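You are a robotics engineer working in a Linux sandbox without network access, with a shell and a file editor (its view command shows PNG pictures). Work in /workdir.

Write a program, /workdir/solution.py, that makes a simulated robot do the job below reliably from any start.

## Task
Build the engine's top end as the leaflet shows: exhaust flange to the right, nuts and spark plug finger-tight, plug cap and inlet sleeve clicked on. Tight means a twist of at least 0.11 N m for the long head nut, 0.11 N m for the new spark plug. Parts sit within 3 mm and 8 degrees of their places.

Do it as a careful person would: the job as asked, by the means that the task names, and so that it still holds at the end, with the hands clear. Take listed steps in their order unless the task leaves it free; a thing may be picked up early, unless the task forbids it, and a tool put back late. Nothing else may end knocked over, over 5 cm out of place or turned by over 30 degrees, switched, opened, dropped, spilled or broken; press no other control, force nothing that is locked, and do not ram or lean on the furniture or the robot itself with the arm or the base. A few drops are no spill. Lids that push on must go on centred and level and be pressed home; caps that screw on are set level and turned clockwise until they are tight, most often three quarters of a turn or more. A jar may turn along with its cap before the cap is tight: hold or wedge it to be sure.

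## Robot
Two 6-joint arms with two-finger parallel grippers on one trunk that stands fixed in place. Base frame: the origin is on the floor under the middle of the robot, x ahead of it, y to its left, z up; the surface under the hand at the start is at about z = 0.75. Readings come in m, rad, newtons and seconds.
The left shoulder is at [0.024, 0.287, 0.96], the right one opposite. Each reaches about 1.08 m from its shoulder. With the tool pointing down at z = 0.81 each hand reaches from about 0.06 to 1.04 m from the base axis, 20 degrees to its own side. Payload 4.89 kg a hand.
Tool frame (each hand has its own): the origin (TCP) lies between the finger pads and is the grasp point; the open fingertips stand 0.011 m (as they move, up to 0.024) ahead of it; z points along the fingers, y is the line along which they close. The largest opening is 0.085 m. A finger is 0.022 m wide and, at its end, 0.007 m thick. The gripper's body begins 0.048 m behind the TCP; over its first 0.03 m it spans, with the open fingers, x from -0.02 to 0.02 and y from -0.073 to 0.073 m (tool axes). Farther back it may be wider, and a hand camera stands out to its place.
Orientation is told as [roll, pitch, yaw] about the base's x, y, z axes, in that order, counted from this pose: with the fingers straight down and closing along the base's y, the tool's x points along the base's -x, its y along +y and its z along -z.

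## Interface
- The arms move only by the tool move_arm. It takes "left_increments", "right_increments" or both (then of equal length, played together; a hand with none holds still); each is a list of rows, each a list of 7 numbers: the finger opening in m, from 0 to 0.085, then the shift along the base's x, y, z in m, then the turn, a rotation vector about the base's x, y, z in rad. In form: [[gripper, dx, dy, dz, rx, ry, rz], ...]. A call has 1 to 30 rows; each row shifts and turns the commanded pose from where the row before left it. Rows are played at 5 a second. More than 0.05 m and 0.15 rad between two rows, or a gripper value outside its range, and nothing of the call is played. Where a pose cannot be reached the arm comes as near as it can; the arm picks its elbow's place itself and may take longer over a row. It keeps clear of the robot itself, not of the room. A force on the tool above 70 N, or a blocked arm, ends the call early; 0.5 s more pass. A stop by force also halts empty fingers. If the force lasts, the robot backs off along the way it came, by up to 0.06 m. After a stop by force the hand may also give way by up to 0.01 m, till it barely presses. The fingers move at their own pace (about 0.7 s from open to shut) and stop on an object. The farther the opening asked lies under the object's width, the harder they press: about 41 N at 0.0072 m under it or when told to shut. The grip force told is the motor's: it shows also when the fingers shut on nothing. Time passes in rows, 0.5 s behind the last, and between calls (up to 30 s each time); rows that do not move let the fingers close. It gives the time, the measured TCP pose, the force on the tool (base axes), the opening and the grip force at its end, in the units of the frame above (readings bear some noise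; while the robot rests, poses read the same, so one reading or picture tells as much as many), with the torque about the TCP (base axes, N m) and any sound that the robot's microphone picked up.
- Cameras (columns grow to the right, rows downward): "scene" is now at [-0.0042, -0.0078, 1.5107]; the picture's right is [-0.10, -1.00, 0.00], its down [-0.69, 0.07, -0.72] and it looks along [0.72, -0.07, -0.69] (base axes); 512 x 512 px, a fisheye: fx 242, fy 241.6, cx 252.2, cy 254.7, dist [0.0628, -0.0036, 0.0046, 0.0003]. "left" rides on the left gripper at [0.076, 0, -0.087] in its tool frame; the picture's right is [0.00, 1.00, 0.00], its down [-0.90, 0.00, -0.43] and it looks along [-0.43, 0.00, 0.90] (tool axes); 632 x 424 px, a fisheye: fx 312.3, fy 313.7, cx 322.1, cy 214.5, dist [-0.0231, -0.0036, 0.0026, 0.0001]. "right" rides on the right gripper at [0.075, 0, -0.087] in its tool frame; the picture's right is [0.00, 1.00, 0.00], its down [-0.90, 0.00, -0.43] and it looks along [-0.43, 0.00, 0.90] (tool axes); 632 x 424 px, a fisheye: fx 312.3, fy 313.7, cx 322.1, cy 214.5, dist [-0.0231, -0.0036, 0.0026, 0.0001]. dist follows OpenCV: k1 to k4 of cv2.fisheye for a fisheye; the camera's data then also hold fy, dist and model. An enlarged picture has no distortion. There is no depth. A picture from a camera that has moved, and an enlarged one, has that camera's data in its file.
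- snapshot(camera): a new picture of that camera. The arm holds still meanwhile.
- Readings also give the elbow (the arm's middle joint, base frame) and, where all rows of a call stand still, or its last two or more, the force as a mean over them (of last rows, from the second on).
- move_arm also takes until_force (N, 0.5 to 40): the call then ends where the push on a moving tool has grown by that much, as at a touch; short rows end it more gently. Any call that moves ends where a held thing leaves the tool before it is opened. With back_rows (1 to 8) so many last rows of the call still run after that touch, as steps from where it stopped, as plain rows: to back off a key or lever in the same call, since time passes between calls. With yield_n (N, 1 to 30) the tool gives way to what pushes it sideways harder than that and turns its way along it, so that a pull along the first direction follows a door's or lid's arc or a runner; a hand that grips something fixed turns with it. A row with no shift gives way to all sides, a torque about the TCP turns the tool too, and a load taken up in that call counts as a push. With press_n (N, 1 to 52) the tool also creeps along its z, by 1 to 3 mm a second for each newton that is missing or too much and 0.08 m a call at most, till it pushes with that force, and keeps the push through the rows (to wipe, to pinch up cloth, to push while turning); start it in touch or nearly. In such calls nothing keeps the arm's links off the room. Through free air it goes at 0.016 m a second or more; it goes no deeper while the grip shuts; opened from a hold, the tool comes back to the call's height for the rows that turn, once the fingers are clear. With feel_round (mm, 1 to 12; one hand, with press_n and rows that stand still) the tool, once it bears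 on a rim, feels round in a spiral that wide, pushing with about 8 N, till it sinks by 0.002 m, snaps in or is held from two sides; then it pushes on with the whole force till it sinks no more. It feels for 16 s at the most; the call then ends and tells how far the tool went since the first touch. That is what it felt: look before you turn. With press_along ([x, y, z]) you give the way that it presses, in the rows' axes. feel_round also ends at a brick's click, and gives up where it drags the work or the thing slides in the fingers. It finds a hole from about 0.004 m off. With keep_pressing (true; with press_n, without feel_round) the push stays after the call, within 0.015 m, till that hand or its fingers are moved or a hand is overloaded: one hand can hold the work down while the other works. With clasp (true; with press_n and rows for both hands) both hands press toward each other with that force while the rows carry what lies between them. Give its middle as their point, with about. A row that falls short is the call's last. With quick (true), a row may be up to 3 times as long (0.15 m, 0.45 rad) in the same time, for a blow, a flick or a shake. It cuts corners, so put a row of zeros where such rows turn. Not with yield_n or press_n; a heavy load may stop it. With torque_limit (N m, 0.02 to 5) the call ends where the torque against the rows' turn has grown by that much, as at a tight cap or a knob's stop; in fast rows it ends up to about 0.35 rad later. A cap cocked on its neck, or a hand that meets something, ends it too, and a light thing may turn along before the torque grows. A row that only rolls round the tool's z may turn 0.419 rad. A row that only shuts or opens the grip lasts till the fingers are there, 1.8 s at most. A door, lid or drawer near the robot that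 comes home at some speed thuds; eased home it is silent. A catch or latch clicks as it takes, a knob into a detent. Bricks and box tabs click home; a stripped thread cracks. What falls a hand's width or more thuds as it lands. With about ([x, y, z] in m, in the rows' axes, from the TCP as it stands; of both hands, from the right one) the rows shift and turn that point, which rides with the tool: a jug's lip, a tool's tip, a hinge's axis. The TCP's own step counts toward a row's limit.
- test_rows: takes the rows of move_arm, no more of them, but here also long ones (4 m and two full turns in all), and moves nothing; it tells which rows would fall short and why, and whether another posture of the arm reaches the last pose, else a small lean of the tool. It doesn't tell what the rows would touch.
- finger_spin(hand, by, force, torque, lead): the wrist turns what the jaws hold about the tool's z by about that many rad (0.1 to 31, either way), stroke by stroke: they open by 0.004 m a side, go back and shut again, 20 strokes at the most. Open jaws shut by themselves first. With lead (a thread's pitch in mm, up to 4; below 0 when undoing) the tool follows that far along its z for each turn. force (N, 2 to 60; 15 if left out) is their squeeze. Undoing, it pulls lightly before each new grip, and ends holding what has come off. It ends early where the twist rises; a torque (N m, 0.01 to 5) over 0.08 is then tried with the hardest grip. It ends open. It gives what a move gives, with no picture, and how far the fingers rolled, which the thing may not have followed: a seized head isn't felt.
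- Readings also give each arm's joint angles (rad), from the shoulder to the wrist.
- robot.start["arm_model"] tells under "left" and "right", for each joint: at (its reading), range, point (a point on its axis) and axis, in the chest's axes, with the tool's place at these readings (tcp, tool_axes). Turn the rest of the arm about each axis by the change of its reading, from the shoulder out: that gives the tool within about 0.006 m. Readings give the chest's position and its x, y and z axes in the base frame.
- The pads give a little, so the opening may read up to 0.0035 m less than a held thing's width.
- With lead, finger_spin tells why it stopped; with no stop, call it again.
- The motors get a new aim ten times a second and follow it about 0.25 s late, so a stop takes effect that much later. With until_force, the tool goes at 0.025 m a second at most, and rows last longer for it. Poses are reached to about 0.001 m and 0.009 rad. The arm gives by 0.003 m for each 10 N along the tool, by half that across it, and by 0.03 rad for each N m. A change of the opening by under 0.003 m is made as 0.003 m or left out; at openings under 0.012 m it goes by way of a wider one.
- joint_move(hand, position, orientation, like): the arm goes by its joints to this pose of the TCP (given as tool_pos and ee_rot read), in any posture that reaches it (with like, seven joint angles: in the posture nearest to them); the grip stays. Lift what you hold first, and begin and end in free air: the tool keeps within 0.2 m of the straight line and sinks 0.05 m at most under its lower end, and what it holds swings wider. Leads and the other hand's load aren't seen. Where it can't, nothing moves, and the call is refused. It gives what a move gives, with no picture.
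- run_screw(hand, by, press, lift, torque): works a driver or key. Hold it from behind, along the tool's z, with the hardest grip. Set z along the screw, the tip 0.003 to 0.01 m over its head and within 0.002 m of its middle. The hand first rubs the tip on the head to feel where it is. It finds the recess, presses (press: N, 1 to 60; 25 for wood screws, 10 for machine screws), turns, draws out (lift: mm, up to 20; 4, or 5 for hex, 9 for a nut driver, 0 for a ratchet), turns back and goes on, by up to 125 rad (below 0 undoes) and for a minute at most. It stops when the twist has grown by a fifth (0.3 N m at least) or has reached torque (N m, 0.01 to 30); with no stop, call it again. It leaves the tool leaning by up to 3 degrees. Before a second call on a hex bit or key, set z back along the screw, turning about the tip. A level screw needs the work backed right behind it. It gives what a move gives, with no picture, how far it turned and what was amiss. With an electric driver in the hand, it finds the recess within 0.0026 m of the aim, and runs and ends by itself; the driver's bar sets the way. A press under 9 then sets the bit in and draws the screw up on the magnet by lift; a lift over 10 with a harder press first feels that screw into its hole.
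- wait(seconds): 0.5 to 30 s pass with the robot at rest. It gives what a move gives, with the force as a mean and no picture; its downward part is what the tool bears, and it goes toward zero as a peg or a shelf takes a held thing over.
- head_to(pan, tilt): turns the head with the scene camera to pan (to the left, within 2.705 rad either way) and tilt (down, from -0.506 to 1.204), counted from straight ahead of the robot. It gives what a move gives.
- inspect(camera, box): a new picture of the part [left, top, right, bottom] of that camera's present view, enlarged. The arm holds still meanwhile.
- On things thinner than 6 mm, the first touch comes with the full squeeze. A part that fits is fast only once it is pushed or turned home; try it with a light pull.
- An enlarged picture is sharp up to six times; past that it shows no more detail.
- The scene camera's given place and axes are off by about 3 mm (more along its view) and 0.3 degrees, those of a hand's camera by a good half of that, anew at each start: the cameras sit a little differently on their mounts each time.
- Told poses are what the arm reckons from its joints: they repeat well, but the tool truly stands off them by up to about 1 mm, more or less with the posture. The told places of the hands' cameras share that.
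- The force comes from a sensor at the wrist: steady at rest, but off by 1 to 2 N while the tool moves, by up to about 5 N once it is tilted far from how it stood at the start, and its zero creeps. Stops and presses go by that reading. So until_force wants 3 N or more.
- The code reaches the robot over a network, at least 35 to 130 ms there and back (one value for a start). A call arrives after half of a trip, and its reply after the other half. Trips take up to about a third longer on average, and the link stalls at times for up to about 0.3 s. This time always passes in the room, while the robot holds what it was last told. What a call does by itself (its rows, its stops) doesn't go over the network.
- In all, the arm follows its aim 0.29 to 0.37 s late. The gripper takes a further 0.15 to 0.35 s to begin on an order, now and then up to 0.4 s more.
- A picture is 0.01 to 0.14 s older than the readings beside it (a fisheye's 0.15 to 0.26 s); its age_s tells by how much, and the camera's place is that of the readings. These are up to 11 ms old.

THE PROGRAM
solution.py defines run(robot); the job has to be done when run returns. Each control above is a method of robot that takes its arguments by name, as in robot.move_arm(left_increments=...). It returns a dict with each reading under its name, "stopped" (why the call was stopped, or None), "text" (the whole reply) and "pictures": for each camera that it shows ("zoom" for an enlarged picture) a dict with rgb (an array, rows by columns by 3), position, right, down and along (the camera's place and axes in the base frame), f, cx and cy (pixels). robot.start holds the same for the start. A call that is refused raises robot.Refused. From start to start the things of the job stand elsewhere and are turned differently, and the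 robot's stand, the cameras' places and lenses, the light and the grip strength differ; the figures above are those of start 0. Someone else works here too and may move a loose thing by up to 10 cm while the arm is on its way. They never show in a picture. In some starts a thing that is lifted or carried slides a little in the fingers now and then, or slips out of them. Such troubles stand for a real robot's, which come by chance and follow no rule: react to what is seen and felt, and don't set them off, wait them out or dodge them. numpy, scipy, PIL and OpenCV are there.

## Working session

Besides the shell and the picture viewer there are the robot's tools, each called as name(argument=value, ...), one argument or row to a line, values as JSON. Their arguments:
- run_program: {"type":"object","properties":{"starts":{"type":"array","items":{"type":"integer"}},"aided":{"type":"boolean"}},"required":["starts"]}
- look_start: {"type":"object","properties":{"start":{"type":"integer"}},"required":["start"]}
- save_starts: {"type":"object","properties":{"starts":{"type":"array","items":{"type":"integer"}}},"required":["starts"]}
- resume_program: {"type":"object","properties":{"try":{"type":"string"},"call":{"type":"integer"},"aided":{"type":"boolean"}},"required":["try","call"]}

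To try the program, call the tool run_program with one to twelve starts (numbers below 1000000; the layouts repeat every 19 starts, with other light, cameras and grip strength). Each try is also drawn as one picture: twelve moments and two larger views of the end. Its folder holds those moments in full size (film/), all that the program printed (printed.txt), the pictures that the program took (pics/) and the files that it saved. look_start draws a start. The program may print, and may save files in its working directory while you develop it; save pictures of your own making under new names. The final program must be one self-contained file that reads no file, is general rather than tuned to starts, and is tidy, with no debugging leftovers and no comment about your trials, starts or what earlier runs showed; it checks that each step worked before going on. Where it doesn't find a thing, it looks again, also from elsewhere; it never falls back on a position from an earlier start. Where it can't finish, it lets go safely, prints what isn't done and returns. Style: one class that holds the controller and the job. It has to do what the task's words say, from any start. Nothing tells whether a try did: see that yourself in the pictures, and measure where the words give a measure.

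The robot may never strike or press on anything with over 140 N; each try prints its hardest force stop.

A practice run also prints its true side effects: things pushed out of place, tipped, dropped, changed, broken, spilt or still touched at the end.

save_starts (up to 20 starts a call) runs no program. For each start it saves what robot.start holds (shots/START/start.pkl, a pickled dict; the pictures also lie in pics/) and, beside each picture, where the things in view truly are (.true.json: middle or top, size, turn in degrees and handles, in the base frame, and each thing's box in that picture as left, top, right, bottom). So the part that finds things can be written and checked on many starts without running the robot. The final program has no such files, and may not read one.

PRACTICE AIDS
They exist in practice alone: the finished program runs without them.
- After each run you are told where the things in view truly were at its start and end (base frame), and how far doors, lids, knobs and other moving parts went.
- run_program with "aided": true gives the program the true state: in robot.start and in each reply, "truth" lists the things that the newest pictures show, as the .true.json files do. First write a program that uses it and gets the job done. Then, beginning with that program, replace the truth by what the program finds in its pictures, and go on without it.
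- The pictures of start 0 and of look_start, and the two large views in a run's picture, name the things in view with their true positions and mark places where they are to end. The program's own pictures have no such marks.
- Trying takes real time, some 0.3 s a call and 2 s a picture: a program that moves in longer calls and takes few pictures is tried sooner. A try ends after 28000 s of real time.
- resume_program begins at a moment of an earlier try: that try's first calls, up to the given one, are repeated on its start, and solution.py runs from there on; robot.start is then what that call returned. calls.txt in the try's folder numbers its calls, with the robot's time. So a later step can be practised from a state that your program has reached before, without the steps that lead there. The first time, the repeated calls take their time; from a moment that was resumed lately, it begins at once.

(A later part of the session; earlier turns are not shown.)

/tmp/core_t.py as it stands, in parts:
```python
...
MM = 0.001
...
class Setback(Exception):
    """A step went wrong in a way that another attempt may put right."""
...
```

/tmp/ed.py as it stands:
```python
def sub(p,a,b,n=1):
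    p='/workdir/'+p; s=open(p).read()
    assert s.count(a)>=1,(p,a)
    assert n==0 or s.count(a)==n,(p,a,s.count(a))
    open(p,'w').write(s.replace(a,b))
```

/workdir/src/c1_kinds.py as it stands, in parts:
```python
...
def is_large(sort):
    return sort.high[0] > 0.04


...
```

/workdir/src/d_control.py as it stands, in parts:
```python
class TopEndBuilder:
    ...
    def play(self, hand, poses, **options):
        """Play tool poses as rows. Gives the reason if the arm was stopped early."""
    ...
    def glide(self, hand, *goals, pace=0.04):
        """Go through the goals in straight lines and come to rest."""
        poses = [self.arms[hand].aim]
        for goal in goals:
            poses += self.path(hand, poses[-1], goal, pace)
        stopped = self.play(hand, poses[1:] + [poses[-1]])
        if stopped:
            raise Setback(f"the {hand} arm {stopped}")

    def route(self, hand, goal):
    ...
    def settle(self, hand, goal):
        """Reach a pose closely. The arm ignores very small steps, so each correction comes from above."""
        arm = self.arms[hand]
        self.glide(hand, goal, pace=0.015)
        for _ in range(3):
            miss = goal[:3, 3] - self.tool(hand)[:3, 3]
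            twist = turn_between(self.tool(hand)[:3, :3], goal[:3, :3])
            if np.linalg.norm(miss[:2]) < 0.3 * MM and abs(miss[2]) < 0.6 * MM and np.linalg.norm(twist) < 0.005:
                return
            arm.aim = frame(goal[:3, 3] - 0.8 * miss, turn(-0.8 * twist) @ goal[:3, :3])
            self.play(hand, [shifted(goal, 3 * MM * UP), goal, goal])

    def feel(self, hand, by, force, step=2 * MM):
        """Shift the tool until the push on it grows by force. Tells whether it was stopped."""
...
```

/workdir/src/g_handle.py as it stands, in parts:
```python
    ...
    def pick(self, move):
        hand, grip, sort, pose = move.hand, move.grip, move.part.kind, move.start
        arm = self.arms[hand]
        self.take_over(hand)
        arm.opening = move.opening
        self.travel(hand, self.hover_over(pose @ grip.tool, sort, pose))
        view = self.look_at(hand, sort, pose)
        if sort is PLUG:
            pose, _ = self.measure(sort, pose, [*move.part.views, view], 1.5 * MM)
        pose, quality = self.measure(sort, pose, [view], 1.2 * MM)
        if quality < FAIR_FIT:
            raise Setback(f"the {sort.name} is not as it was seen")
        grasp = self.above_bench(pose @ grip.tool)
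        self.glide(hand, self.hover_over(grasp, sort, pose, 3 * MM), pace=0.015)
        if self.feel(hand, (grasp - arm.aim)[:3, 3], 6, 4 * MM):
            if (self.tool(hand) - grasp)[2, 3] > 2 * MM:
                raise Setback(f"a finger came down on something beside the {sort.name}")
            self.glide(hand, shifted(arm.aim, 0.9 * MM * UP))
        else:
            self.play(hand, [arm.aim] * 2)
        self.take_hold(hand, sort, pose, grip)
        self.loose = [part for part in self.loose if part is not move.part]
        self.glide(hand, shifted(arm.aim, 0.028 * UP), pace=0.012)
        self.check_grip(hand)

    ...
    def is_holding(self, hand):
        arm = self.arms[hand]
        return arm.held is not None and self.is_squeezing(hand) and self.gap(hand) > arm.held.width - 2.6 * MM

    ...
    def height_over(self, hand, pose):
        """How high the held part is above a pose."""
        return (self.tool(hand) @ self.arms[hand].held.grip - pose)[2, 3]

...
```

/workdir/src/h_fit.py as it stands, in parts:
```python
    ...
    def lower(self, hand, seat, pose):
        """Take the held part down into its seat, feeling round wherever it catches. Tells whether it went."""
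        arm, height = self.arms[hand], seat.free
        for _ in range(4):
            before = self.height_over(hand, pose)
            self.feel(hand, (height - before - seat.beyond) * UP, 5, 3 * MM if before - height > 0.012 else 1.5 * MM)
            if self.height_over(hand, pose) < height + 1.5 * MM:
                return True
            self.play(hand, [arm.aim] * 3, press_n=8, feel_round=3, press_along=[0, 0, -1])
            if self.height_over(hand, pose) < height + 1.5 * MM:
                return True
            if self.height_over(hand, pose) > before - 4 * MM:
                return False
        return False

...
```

run_program(
  starts=[2,3],
)

```text
start 2: the program ran to its end; ended at 697 s after 286 calls; force stops 0; side effects: none; picture: runs/025_start2/film.png
truly, at the start (base frame, m): green foot gasket middle [0.805, 0.265, 0.763], turned -90.0 degrees; cylinder barrel middle [0.685, 0.099, 0.785], turned -50.0 degrees; copper head gasket middle [0.682, 0.265, 0.763], turned -90.0 degrees; cylinder head middle [0.859, 0.142, 0.765], turned 7.0 degrees; hollow dowel middle [0.643, -0.517, 0.758], turned 116.0 degrees; hollow dowel middle [0.72, -0.322, 0.758], turned 1.0 degrees; head washer middle [0.743, -0.218, 0.763], turned -90.0 degrees; head washer middle [0.651, -0.218, 0.763], turned -90.0 degrees; head washer middle [0.697, -0.218, 0.763], turned -90.0 degrees; head washer middle [0.789, -0.218, 0.763], turned -90.0 degrees; long head nut middle [0.677, -0.313, 0.756], turned -111.0 degrees; long head nut middle [0.651, -0.268, 0.756], turned -167.0 degrees; long head nut middle [0.751, -0.257, 0.756], turned 58.0 degrees; new spark plug middle [0.717, -0.387, 0.76], turned -171.0 degrees; red plug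 cap middle [0.831, -0.3, 0.76], turned -61.0 degrees; inlet sleeve middle [0.776, -0.326, 0.766], turned 3.0 degrees
truly, at the end (base frame, m): green foot gasket middle [0.775, -0.068, 0.799], turned -180.0 degrees; cylinder barrel middle [0.775, -0.077, 0.834], turned -92.0 degrees; copper head gasket middle [0.775, -0.07, 0.87], turned -89.0 degrees; cylinder head middle [0.775, -0.07, 0.886], turned -89.0 degrees; hollow dowel middle [0.643, -0.517, 0.758], turned 116.0 degrees; hollow dowel middle [0.72, -0.322, 0.758], turned 1.0 degrees; head washer middle [0.743, -0.218, 0.763], turned -90.0 degrees; head washer middle [0.651, -0.218, 0.763], turned -90.0 degrees; head washer middle [0.697, -0.218, 0.763], turned -90.0 degrees; head washer middle [0.789, -0.218, 0.763], turned -90.0 degrees; long head nut middle [0.677, -0.313, 0.756], turned -111.0 degrees; long head nut middle [0.651, -0.268, 0.756], turned -167.0 degrees; long head nut middle [0.873, -0.177, 0.756], turned -39.0 degrees; long head nut middle [0.751, -0.257, 0.756], turned 58.0 degrees; new spark plug middle [0.775, -0.07, 0.912], turned 30.0 degrees; red plug cap middle [0.775, -0.07, 0.942], turned -62.0 degrees
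-254]0.8
    fit 086_sleeve_measure q 0.87 d [0.1 0.8 0.2] t [-0. -0.  0.]
    fit 087_sleeve_measure q 0.59 d [1.1 0.7 0. ] t [-0. -0.  0.]
  pick inlet sleeve right at [   1.4 -255.9   16.2] lean 7 w 35/44 cost 0.3 -> seat
    fit 088_sleeve_measure q 0.84 d [-0.3 -0.1 -0. ] t [ 0. -0.  0.]
 654.7 #260 r until_force=6: tcp [  -2.1 -256.3   36.4] F [0.4 0.3 0.2] gap 44.5/0.2 
 657.9 #262 r : tcp [  -2.2 -256.2   36. ] F [0.2 0.5 0.4] gap 30.8/7.1 stopped in row 3 (right hand): the held thing left the tool
 657.9 #262 r jaws 29.0: tcp [  -2.2 -256.2   36. ] F [0.2 0.5 0.4] gap 30.8/7.1 stopped in row 3 (right hand): the held thing left the tool
    fit 089_sleeve_check_grip q 0.39 d [-0.   0.4  0.2] t [ 0.  -0.2 -0. ]
    fit 090_sleeve_check_grip q 0.39 d [-0.4  0.8  0.8] t [ 0.  -0.6 -0. ]
    fit 091_sleeve_check_grip q 0.40 d [-0.6  1.   1.1] t [ 0.  -0.5 -0. ]
    fit 092_engine_engine_in q 1.00 d [ 1.2 -0.   0.1] t [-0.  0. -0.]
    fit 093_sleeve_check_grip q 0.73 d [ 0.1 -0.5 -0.3] t [-0.  -0.2  0. ]
 671.0 #271 r settled [-0.  -0.3 -0.4]: tcp [-83.7  -1.2  91.2] part [-80.8  -0.2  55.5] F [ 0.3  0.2 -0.5] gap 34.7/25.7 
 672.7 #272 r until_force=5: tcp [-83.9  -1.2  88.1] part [-81.   -0.2  52.4] F [-0.5  0.7 -0.3] gap 34.7/26.3 stopped in row 6 (right hand): FORCE
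 675.8 #273 r press_n=8 feel_round=3: tcp [-84.2  -1.7  81. ] part [-81.   -0.6  45.3] F [-0.1  0.6  1.7] gap 34.7/26.9 the right tool went since the first touch: [-0.0004, -0.0005, -0.0072] | stopped in row 3 (right hand): it sank and bears again, or is held from two sides
    fit 094_sleeve_check_grip q 0.70 d [ 0.  -0.  -0.2] t [-0.   2.1  0. ]
 678.0 #275 r jaws 39.7: tcp [-84.3  -1.7  80.2] part [-81.7  -0.7  44.7] F [0.6 0.  0. ] gap 40.0/0.0 
  FAST False
    fit 095_engine_engine_in q 0.70 d [-0.1 -0.5 -0. ] t [-0.  0.  0.]
    fit 096_sleeve_fit_in_seat q 0.67 d [ 1.6 -0.3  1. ] t [-0.  -0.1 -0. ]
  SEAT inlet sleeve (array([ 1.7, -0.3,  1. ]), np.float64(0.1))
 685.9 #280 r until_force=4: tcp [-82.   -0.3 100.4] F [0.4 0.6 0.5] gap 23.6/0.0 stopped in row 8 (right hand): FORCE
 687.6 #281 r press_n=15: tcp [-82.3   0.2  99.4] F [-3.  -0.5 14.7] gap 23.6/0.5 heard: snap
 688.9 #282 r press_n=1: tcp [-82.3   0.2  99.4] F [0.6 0.4 0.3] gap 23.6/0.2 
    fit 097_engine_engine_in q 1.00 d [-0.1 -0.4 -0.1] t [-0. -0.  0.]
    fit 098_sleeve_fit_in_seat q 0.65 d [ 1.1 -0.   0.7] t [-0.1 -0.2 -0. ]
  SEAT inlet sleeve (array([ 1.2, -0.1,  0.7]), np.float64(0.2))
The top end is built.

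start 3: the program ran to its end; ended at 636 s after 251 calls; force stops 0; side effects: none; picture: runs/025_start3/film.png
truly, at the start (base frame, m): green foot gasket middle [0.805, 0.265, 0.763], turned -90.0 degrees; cylinder barrel middle [0.686, 0.088, 0.785], turned -126.0 degrees; copper head gasket middle [0.682, 0.265, 0.763], turned -90.0 degrees; cylinder head middle [0.853, 0.102, 0.765], turned 85.0 degrees; hollow dowel middle [0.857, -0.552, 0.758], turned 167.0 degrees; head washer middle [0.743, -0.218, 0.763], turned -90.0 degrees; head washer middle [0.651, -0.218, 0.763], turned -90.0 degrees; head washer middle [0.697, -0.218, 0.763], turned -90.0 degrees; head washer middle [0.789, -0.218, 0.763], turned -90.0 degrees; long head nut middle [0.657, -0.17, 0.756], turned 69.0 degrees; long head nut middle [0.694, -0.26, 0.762], turned -86.0 degrees; long head nut middle [0.887, -0.272, 0.756], turned -53.0 degrees; long head nut middle [0.825, -0.266, 0.756], turned 132.0 degrees; new spark plug middle [0.66, -0.41, 0.789], turned -90.0 degrees; red plug cap middle [0.898, -0.329, 0.76], turned 120.0 degrees; inlet sleeve middle [0.803, -0.492, 0.766], turned -160.0 degrees
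truly, at the end (base frame, m): green foot gasket middle [0.775, -0.069, 0.799], turned 178.0 degrees; cylinder barrel middle [0.775, -0.077, 0.834], turned -92.0 degrees; copper head gasket middle [0.775, -0.07, 0.87], turned 180.0 degrees; cylinder head middle [0.775, -0.07, 0.886], turned 90.0 degrees; hollow dowel middle [0.857, -0.552, 0.758], turned 167.0 degrees; hollow dowel middle [0.867, -0.169, 0.758], turned 137.0 degrees; head washer middle [0.743, -0.218, 0.763], turned -90.0 degrees; head washer middle [0.651, -0.218, 0.763], turned -90.0 degrees; head washer middle [0.697, -0.218, 0.763], turned -90.0 degrees; head washer middle [0.789, -0.218, 0.763], turned -90.0 degrees; long head nut middle [0.657, -0.17, 0.756], turned 69.0 degrees; long head nut middle [0.694, -0.26, 0.762], turned -86.0 degrees; long head nut middle [0.887, -0.272, 0.756], turned -53.0 degrees; long head nut middle [0.825, -0.266, 0.756], turned 132.0 degrees; new spark plug middle [0.775, -0.07, 0.912], turned -25.0 degrees; red plug cap middle [0.775, -0.07, 0.942], turned -63.0 degrees
3   0.1 238.3] F [-0.9 -0.4  2.6] gap 0.0/27.1 
    fit 073_plug_engine_in q 0.75 d [0.1 0.  0. ] t [0.  0.  0.1]
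    fit 074_cap_fit_in_seat q 0.83 d [0.1 0.  0. ] t [ 0.  -0.5 -0. ]
  SEAT red plug cap (array([0.3, 0. , 0. ]), np.float64(0.5))
STATE n6 call 218 clock 573.9
===== 6 inlet sleeve
    stock 075 at [  27. -425.] + -
    fit 076_sleeve_measure q 0.88 d [-0.3  1.   0.2] t [-0. -0.  0.]
    fit 077_sleeve_measure q 0.68 d [1.2 0.4 0. ] t [-0. -0.  0.]
  pick inlet sleeve right at [  27.4 -421.3   16.2] lean 7 w 35/44 cost 0.3 -> seat
    fit 078_sleeve_measure q 0.79 d [-1.  -0.2  0.1] t [-0. -0.  0.]
 587.3 #225 r until_force=6: tcp [  24.2 -421.5   37. ] F [ 0.  -0.3  0.1] gap 43.5/0.0 
 590.5 #227 r jaws 29.0: tcp [  24.  -421.5   37.7] F [ 0.8 -0.1  0.5] gap 30.0/4.1 
    fit 079_sleeve_check_grip q 0.38 d [-0.3  0.4  0.1] t [ 0.  -0.4 -0. ]
    fit 080_sleeve_check_grip q 0.41 d [-0.7  0.5  0.6] t [ 0.  -0.7 -0. ]
    fit 081_sleeve_check_grip q 0.45 d [-0.8  1.3  1.5] t [-0.1 -0.7  0.1]
    fit 082_engine_engine_in q 0.87 d [-0.3 -0.2 -0. ] t [-0. -0.  0.]
    fit 083_sleeve_check_grip q 0.69 d [-0.  -1.2 -0.2] t [-0. -0.  0.]
 609.0 #236 r settled [-0.6  0.1 -0.3]: tcp [-85.3  -0.8  92.9] part [-83.1  -0.2  55.6] F [-0.3  0.2 -0.4] gap 34.8/24.0 
 611.8 #237 r until_force=5: tcp [-84.8  -0.8  82.7] part [-82.6  -0.2  45.4] F [-0.3  0.4  0.9] gap 34.8/23.8 stopped in row 10 (right hand): FORCE
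    fit 084_sleeve_check_grip q 0.69 d [ 0.   0.1 -0. ] t [-0.  0.  0.]
 614.1 #239 r jaws 39.8: tcp [-84.8  -0.8  82.7] part [-82.7  -0.1  45.5] F [-0.2  0.4  0. ] gap 40.0/0.2 
  FAST False
    fit 085_engine_engine_in q 0.97 d [-1.4  0.2 -0.1] t [0. 0. 0.]
    fit 086_sleeve_fit_in_seat q 0.68 d [1.5 0.1 1.2] t [-0.  -0.2  0. ]
  SEAT inlet sleeve (array([1.6, 0.1, 1.2]), np.float64(0.2))
 622.3 #244 r until_force=4: tcp [-82.    0.2 100.5] F [0.2 0.3 1.7] gap 23.2/0.0 stopped in row 8 (right hand): FORCE
 624.1 #245 r press_n=15: tcp [-81.9   0.4 100.3] F [-3.1 -1.  14.8] gap 23.5/0.9 
 626.5 #246 r press_n=28: tcp [-82.3   1.3  98.5] F [-5.3 -0.9 26.2] gap 24.8/3.7 heard: snap
 628.2 #247 r press_n=1: tcp [-82.5  -0.1  99.4] F [ 0.2 -0.4  1.3] gap 22.7/0.0 stopped in row 3 (right hand): the held thing left the tool
    fit 087_engine_engine_in q 0.98 d [-1.1 -0.3 -0. ] t [-0.  0.  0.]
    fit 088_sleeve_fit_in_seat q 0.68 d [ 0.9 -0.1  0.8] t [-0.  -0.3 -0. ]
  SEAT inlet sleeve (array([ 1. , -0.1,  0.8]), np.float64(0.3))
The top end is built.
```

View /workdir/runs/025_start3/film.png

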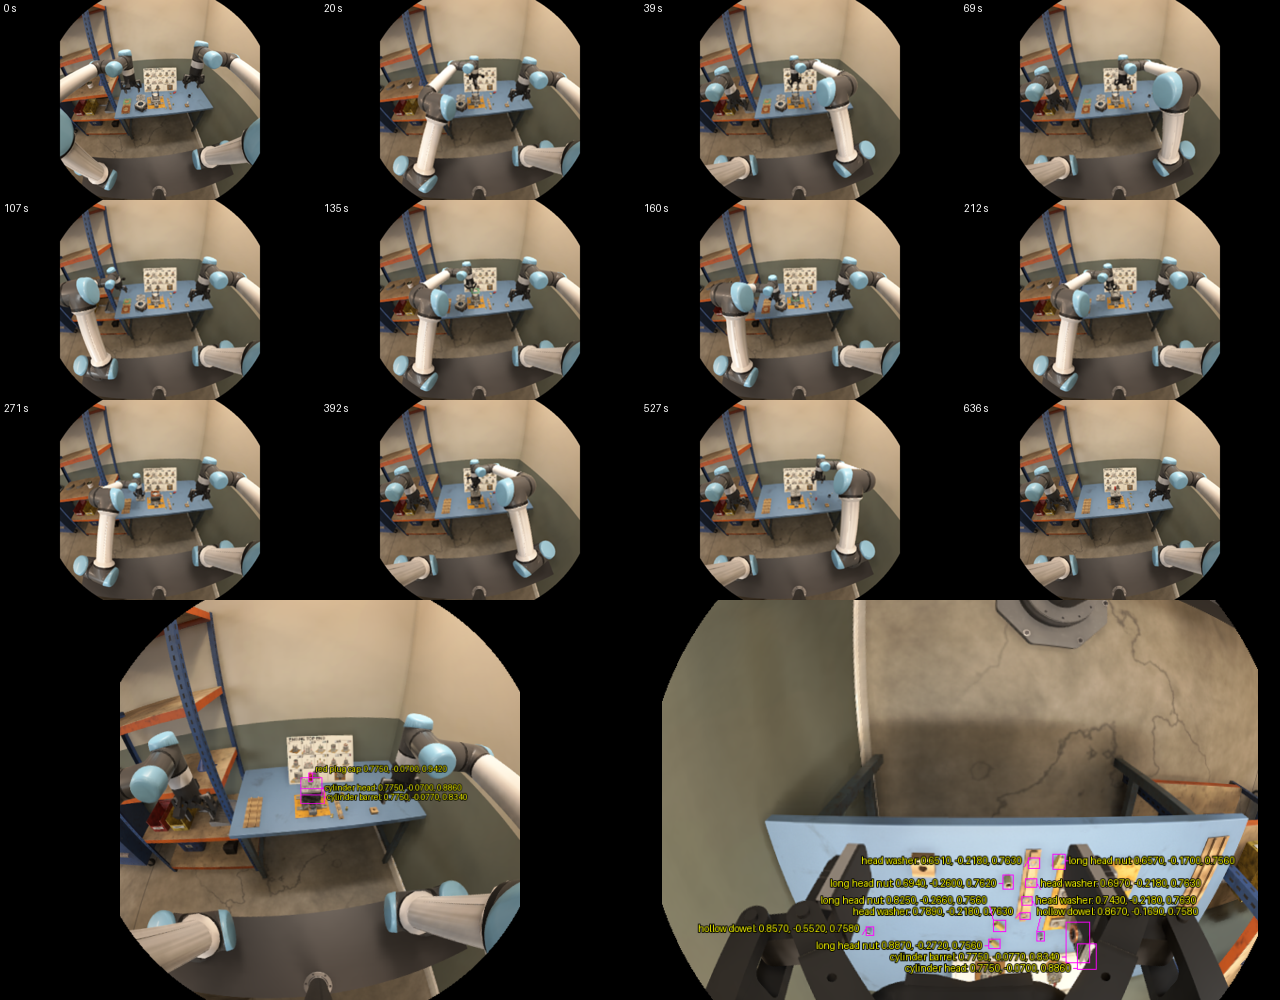

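```bash
cd /workdir; grep -v "^    fit\|^    stock" runs/025_start3/printed.txt | cut -c1-210 | head -90; ls runs/025_start3 | grep -v "\.fit\|\.vw\|_.*\.png"
```

```text
cal left 0.9 [ 0.7755 -0.069   0.7504]
cal right 0.9 [ 0.7754 -0.0697  0.7504]
STATE n0 call 38 clock 98.2
===== 0 green foot gasket
  pick green foot gasket left at [ 30. 336.  13.] lean 6 w 18/27 cost 0.7 -> seat
 116.4 #45 l until_force=6: tcp [ -8.4 334.8  31.8] F [0.1 0.7 1.3] gap 27.2/0.2 
 119.6 #47 l jaws 14.8: tcp [ -8.3 334.8  31.9] F [0.8 0.9 1.8] gap 17.5/17.4 
 136.2 #57 l settled [ 0.2 -0.2 -0.8]: tcp [ -0.2  37.9 174.9] part [  0.1  -0.  154.5] F [-0.1 -0.1  1.1] gap 17.5/17.3 
 139.6 #58 l until_force=5: tcp [ -0.1  38.2 136.9] part [  0.2   0.3 116.5] F [-0.6 -0.4  1.1] gap 17.5/17.0 
 141.8 #60 l jaws 37.5: tcp [ -0.1  38.2 136.9] part [ -0.    0.1 116.5] F [-0.4 -0.3  1.4] gap 37.2/0.1 
  FAST True
  SEAT green foot gasket (array([-0.7,  1.3, -0.3]), np.float64(0.3))
STATE n1 call 63 clock 145.6
===== 1 cylinder barrel
  pick cylinder barrel left at [-85.6 164.1  35. ] lean 0 w 26/35 cost 0.5 -> seat
 157.1 #70 l until_force=6: tcp [-62.7 196.1  84. ] F [-0.2 -0.8  2.2] gap 34.8/0.0 
 160.3 #72 l jaws 13.7: tcp [-62.4 195.9  84.1] F [ 1.5 -2.1  2. ] gap 25.5/37.3 
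 174.9 #82 l settled [ 0.1 -0.2 -0.6]: tcp [  0.2  39.  239.4] part [  0.9  -0.8 155. ] F [-1.1  0.1 -8. ] gap 25.5/36.9 
 179.4 #83 l until_force=5: tcp [ -0.   39.1 192.1] part [  0.8  -0.6 107.7] F [-1.1 -0.8 -8.3] gap 25.5/36.6 stopped in row 19 (left hand): FORCE
 200.2 #84 l press_n=8 feel_round=3: tcp [ -0.1  40.8 134.4] part [-0.3 -1.9 51.4] F [11.3 -9.9 -6.8] gap 25.5/36.9 the left tool went since the first touch: [0.0005, 0.0011, -0.0003]
 201.8 #85 l until_force=5: tcp [  0.1  41.  134.2] part [-0.2 -2.  51.4] F [ 0.2 -1.8 -7. ] gap 25.5/37.0 stopped in row 4 (left hand): FORCE
 208.2 #86 l press_n=8 feel_round=3: tcp [  1.4  40.1 133.7] part [ 0.8 -2.9 50.9] F [-1.6 -0.6 -5.2] gap 26.0/36.4 the left tool went since the first touch: [0.0008, -0.0006, -0.0002] | stopped in row 3 (left 
 210.1 #88 l jaws 31.0: tcp [  1.8  40.2 133.4] part [ 0.9 -0.3 48.7] F [-0.3  0.3  1.6] gap 31.5/0.1 
  FAST True
  SEAT cylinder barrel (array([0.3, 0.1, 0. ]), np.float64(0.3))
STATE n2 call 91 clock 213.9
===== 2 copper head gasket
  pick copper head gasket left at [-93.9 336.   12.6] lean 0 w 18/27 cost 0.6 -> seat
 234.5 #99 l until_force=6: tcp [-127.7  335.4   31.8] F [-0.3 -0.9  0.9] gap 27.5/0.1 
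 237.6 #101 l jaws 15.4: tcp [-127.7  335.4   31.8] F [-0.5 -1.3  0.8] gap 18.0/16.6 
 252.1 #111 l settled [0.2 0.6 0.1]: tcp [  0.4  36.4 176. ] part [  0.2   0.6 155.7] F [-0.6 -0.4  0.4] gap 18.0/18.1 
 255.1 #112 l until_force=5: tcp [  0.6  36.4 145.8] part [  0.4   0.6 125.5] F [-1.2 -0.5  0.5] gap 18.0/18.7 
 257.2 #114 l jaws 23.0: tcp [  0.6  36.4 146. ] part [  0.5   0.6 125.8] F [-1.5 -0.4  1.1] gap 23.2/0.0 
  FAST True
  SEAT copper head gasket (array([ 0.3,  0.2, -0.4]), np.float64(0.2))
STATE n3 call 117 clock 260.3
===== 3 cylinder head
  pick cylinder head left at [ 78.3 171.8  15.4] lean 0 w 32/41 cost 0.4 -> seat
 271.2 #124 l until_force=6: tcp [ 48.8 174.8  42.4] F [-0.7 -0.2  1.6] gap 41.3/0.0 
 274.2 #126 l jaws 20.4: tcp [ 48.7 174.8  42.5] F [-0.6 -0.3  0.9] gap 32.5/36.9 
 283.7 #133 l settled [-0.2  0.2  0.2]: tcp [-29.9   0.2 197.5] part [ -0.    0.1 155.8] F [-0.5 -0.2 -3.5] gap 32.5/37.1 
 286.3 #134 l until_force=5: tcp [-29.9   0.3 173.4] part [ -0.    0.2 131.7] F [-0.8 -0.4 -2.9] gap 32.5/37.0 
 288.2 #136 l jaws 37.5: tcp [-29.6   0.2 173.8] part [  0.4   0.2 132.1] F [-0.4  0.1  1.2] gap 37.2/0.0 
  FAST True
  SEAT cylinder head (array([-0.1, -0.2,  0.2]), np.float64(0.4))
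STATE n4 call 139 clock 291.2
===== 4 new spark plug
  pick new spark plug right at [-116.  -339.9   39. ] lean 0 w 12/21 cost 0.2 -> seat
 308.0 #147 r until_force=6: tcp [-116.  -339.1   61.2] F [ 0.3 -0.4 -0.3] gap 21.3/0.1 
 310.9 #149 r jaws -0.2: tcp [-116.  -339.1   61.2] F [0.3 0.  0.2] gap 12.0/36.9 
 326.1 #158 r settled [ 0.4 -0.  -0.4]: tcp [ -0.1  -0.5 196.3] part [  0.1  -0.3 141.1] F [-0.3  0.4 -0.5] gap 12.0/36.6 
 328.1 #159 r until_force=5: tcp [ -0.2  -0.4 190.3] part [  0.   -0.1 135.1] F [-1.4  0.2  3.6] gap 12.0/36.9 
 392.4 #161 r spin: tcp [  0.5  -0.5 187.3] part [ -1.3  -2.  132. ] F [ 0.1 -0.1  0. ] gap 18.5/0.0 fingers rolled: 18.5 | strokes: 7
 473.8 #164 r spin: tcp [ -0.6  -0.2 182.9] F [-0.2  0.6  0. ] gap 18.5/0.0 fingers rolled: 13.038 | strokes: 8 | stopped: it turns too hard, or the strokes slip, at about 0.18 N m
  FAST True
  SEAT new spark plug (array([ 0.5, -0. ,  0.1]), np.float64(0.6))
STATE n5 call 167 clock 477.7
===== 5 red plug cap
  pick red plug cap right at [ 123.4 -258.7    9.9] lean 25 w 20/29 cost 1.5 -> (array([  -9.8, -240. ,    0. ]), '')
 494.0 #174 r until_force=6: tcp [ 126.6 -263.8   27.1] F [-0.4  1.8 -0.7] gap 29.5/0.0 
 497.9 #176 r jaws 12.0: tcp [ 126.6 -263.8   27. ] F [-0.4  1.9 -0.5] gap 20.0/36.5 
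 514.1 #183 r until_force=3: tcp [  -5.2 -256.3   29.5] part [  -9.9 -239.5   -1.1] F [-0.1  2.7  0.2] gap 20.0/37.0 stopped in row 9 (right hand): FORCE
 517.1 #185 r jaws 25.0: tcp [  -4.9 -256.5   30. ] part [  -9.6 -239.7   -0.6] F [-0.3  2.4 -0.7] gap 24.8/0.1 
  pick red plug cap right at [  -9.2 -239.6   22.8] lean 0 w 20/29 cost 0.2 -> seat
 534.7 #193 r until_force=6: tcp [ -10.  -239.6   36.8] F [ 0.1 -0.1 -0.4] gap 28.8/0.1 
 537.9 #195 r jaws 12.0: tcp [ -10.  -239.6   36.8] F [0.  0.1 0. ] gap 19.5/37.0 
 551.5 #204 r settled [0.8 0.4 0.3]: tcp [  0.1  -0.2 234.6] part [  0.7   0.1 196.8] F [0.  0.2 0.4] gap 19.5/36.7 
 554.6 #205 r until_force=5: tcp [ -0.3  -0.5 207.1] part [  0.3  -0.2 169.3] F [-0.1  0.1  1. ] gap 19.5/37.1 stopped in row 10 (right hand): FORCE
 556.7 #207 r jaws 24.5: tcp [ -0.3  -0.4 207.1] part [  0.4  -0.4 169.1] F [0.4 0.  0. ] gap 24.8/0.0 
  FAST False
  SEAT red plug cap (array([ 0.7, -0.3,  0.3]), np.float64(0.4))
 565.9 #212 r until_force=4: tcp [  0.4  -0.3 239.5] F [0.  0.4 0.4] gap 0.0/30.1 stopped in row 8 (right hand): FORCE
 567.7 #213 r press_n=15: tcp [  0.8   0.1 239.4] F [-1.7 -0.5 14.5] gap 0.0/27.2 
 569.5 #214 r press_n=28: tcp [  0.2  -0.  238.1] F [-3.4 -0.4 27.2] gap 0.0/26.7 heard: snap
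 570.9 #215 r press_n=1: tcp [  0.3   0.1 238.3] F [-0.9 -0.4  2.6] gap 0.0/27.1 
  SEAT red plug cap (array([0.3, 0. , 0. ]), np.float64(0.5))
STATE n6 call 218 clock 573.9
===== 6 inlet sleeve
  pick inlet sleeve right at [  27.4 -421.3   16.2] lean 7 w 35/44 cost 0.3 -> seat
 587.3 #225 r until_force=6: tcp [  24.2 -421.5   37. ] F [ 0.  -0.3  0.1] gap 43.5/0.0 
 590.5 #227 r jaws 29.0: tcp [  24.  -421.5   37.7] F [ 0.8 -0.1  0.5] gap 30.0/4.1 
 609.0 #236 r settled [-0.6  0.1 -0.3]: tcp [-85.3  -0.8  92.9] part [-83.1  -0.2  55.6] F [-0.3  0.2 -0.4] gap 34.8/24.0 
 611.8 #237 r until_force=5: tcp [-84.8  -0.8  82.7] part [-82.6  -0.2  45.4] F [-0.3  0.4  0.9] gap 34.8/23.8 stopped in row 10 (right hand): FORCE
 614.1 #239 r jaws 39.8: tcp [-84.8  -0.8  82.7] part [-82.7  -0.1  45.5] F [-0.2  0.4  0. ] gap 40.0/0.2 
  FAST False
  SEAT inlet sleeve (array([1.6, 0.1, 1.2]), np.float64(0.2))
 622.3 #244 r until_force=4: tcp [-82.    0.2 100.5] F [0.2 0.3 1.7] gap 23.2/0.0 stopped in row 8 (right hand): FORCE
 624.1 #245 r press_n=15: tcp [-81.9   0.4 100.3] F [-3.1 -1.  14.8] gap 23.5/0.9 
 626.5 #246 r press_n=28: tcp [-82.3   1.3  98.5] F [-5.3 -0.9 26.2] gap 24.8/3.7 heard: snap
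 628.2 #247 r press_n=1: tcp [-82.5  -0.1  99.4] F [ 0.2 -0.4  1.3] gap 22.7/0.0 stopped in row 3 (right hand): the held thing left the tool
calls.txt
film
film.png
n0.state
n1.state
n2.state
n3.state
n4.state
n5.state
n6.state
pics
printed.txt
solution.py
```

```bash
cd /workdir/dev && cat > /tmp/e4.py <<'EOF'
from ed import sub
C='src/c1_kinds.py'; H='src/h_fit.py'; D='src/d_control.py'; G='src/g_handle.py'; P='src/f_plan.py'
sub(H,'''        arm, height = self.arms[hand], seat.free
''','''        arm, height, slack = self.arms[hand], seat.free, (3 if is_large(seat.kind) else 1.5) * MM
''')
sub(H,'''            if self.height_over(hand, pose) < height + 1.5 * MM:''','''            if self.height_over(hand, pose) < height + slack:''',2)
sub(D,'''        stopped = self.play(hand, poses[1:] + [poses[-1]])
        if stopped:
            raise Setback(f"the {hand} arm {stopped}")
''','''        for _ in range(3):
            stopped = self.play(hand, poses[1:] + [poses[-1]])
            if stopped is None:
                return
            if "left the tool" not in stopped or (arm.held is not None and not self.is_holding(hand)):
                break
            poses = [arm.aim, *poses[np.argmin([np.linalg.norm(pose - arm.aim) for pose in poses]):]]
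        raise Setback(f"the {hand} arm {stopped}")
''')
sub(D,'''        poses = [self.arms[hand].aim]
        for goal in goals:''','''        arm = self.arms[hand]
        poses = [arm.aim]
        for goal in goals:''')
EOF
python3 /tmp/e4.py; cd ..; ./build.sh dev/full.py
```

```text
1864 solution.py
```

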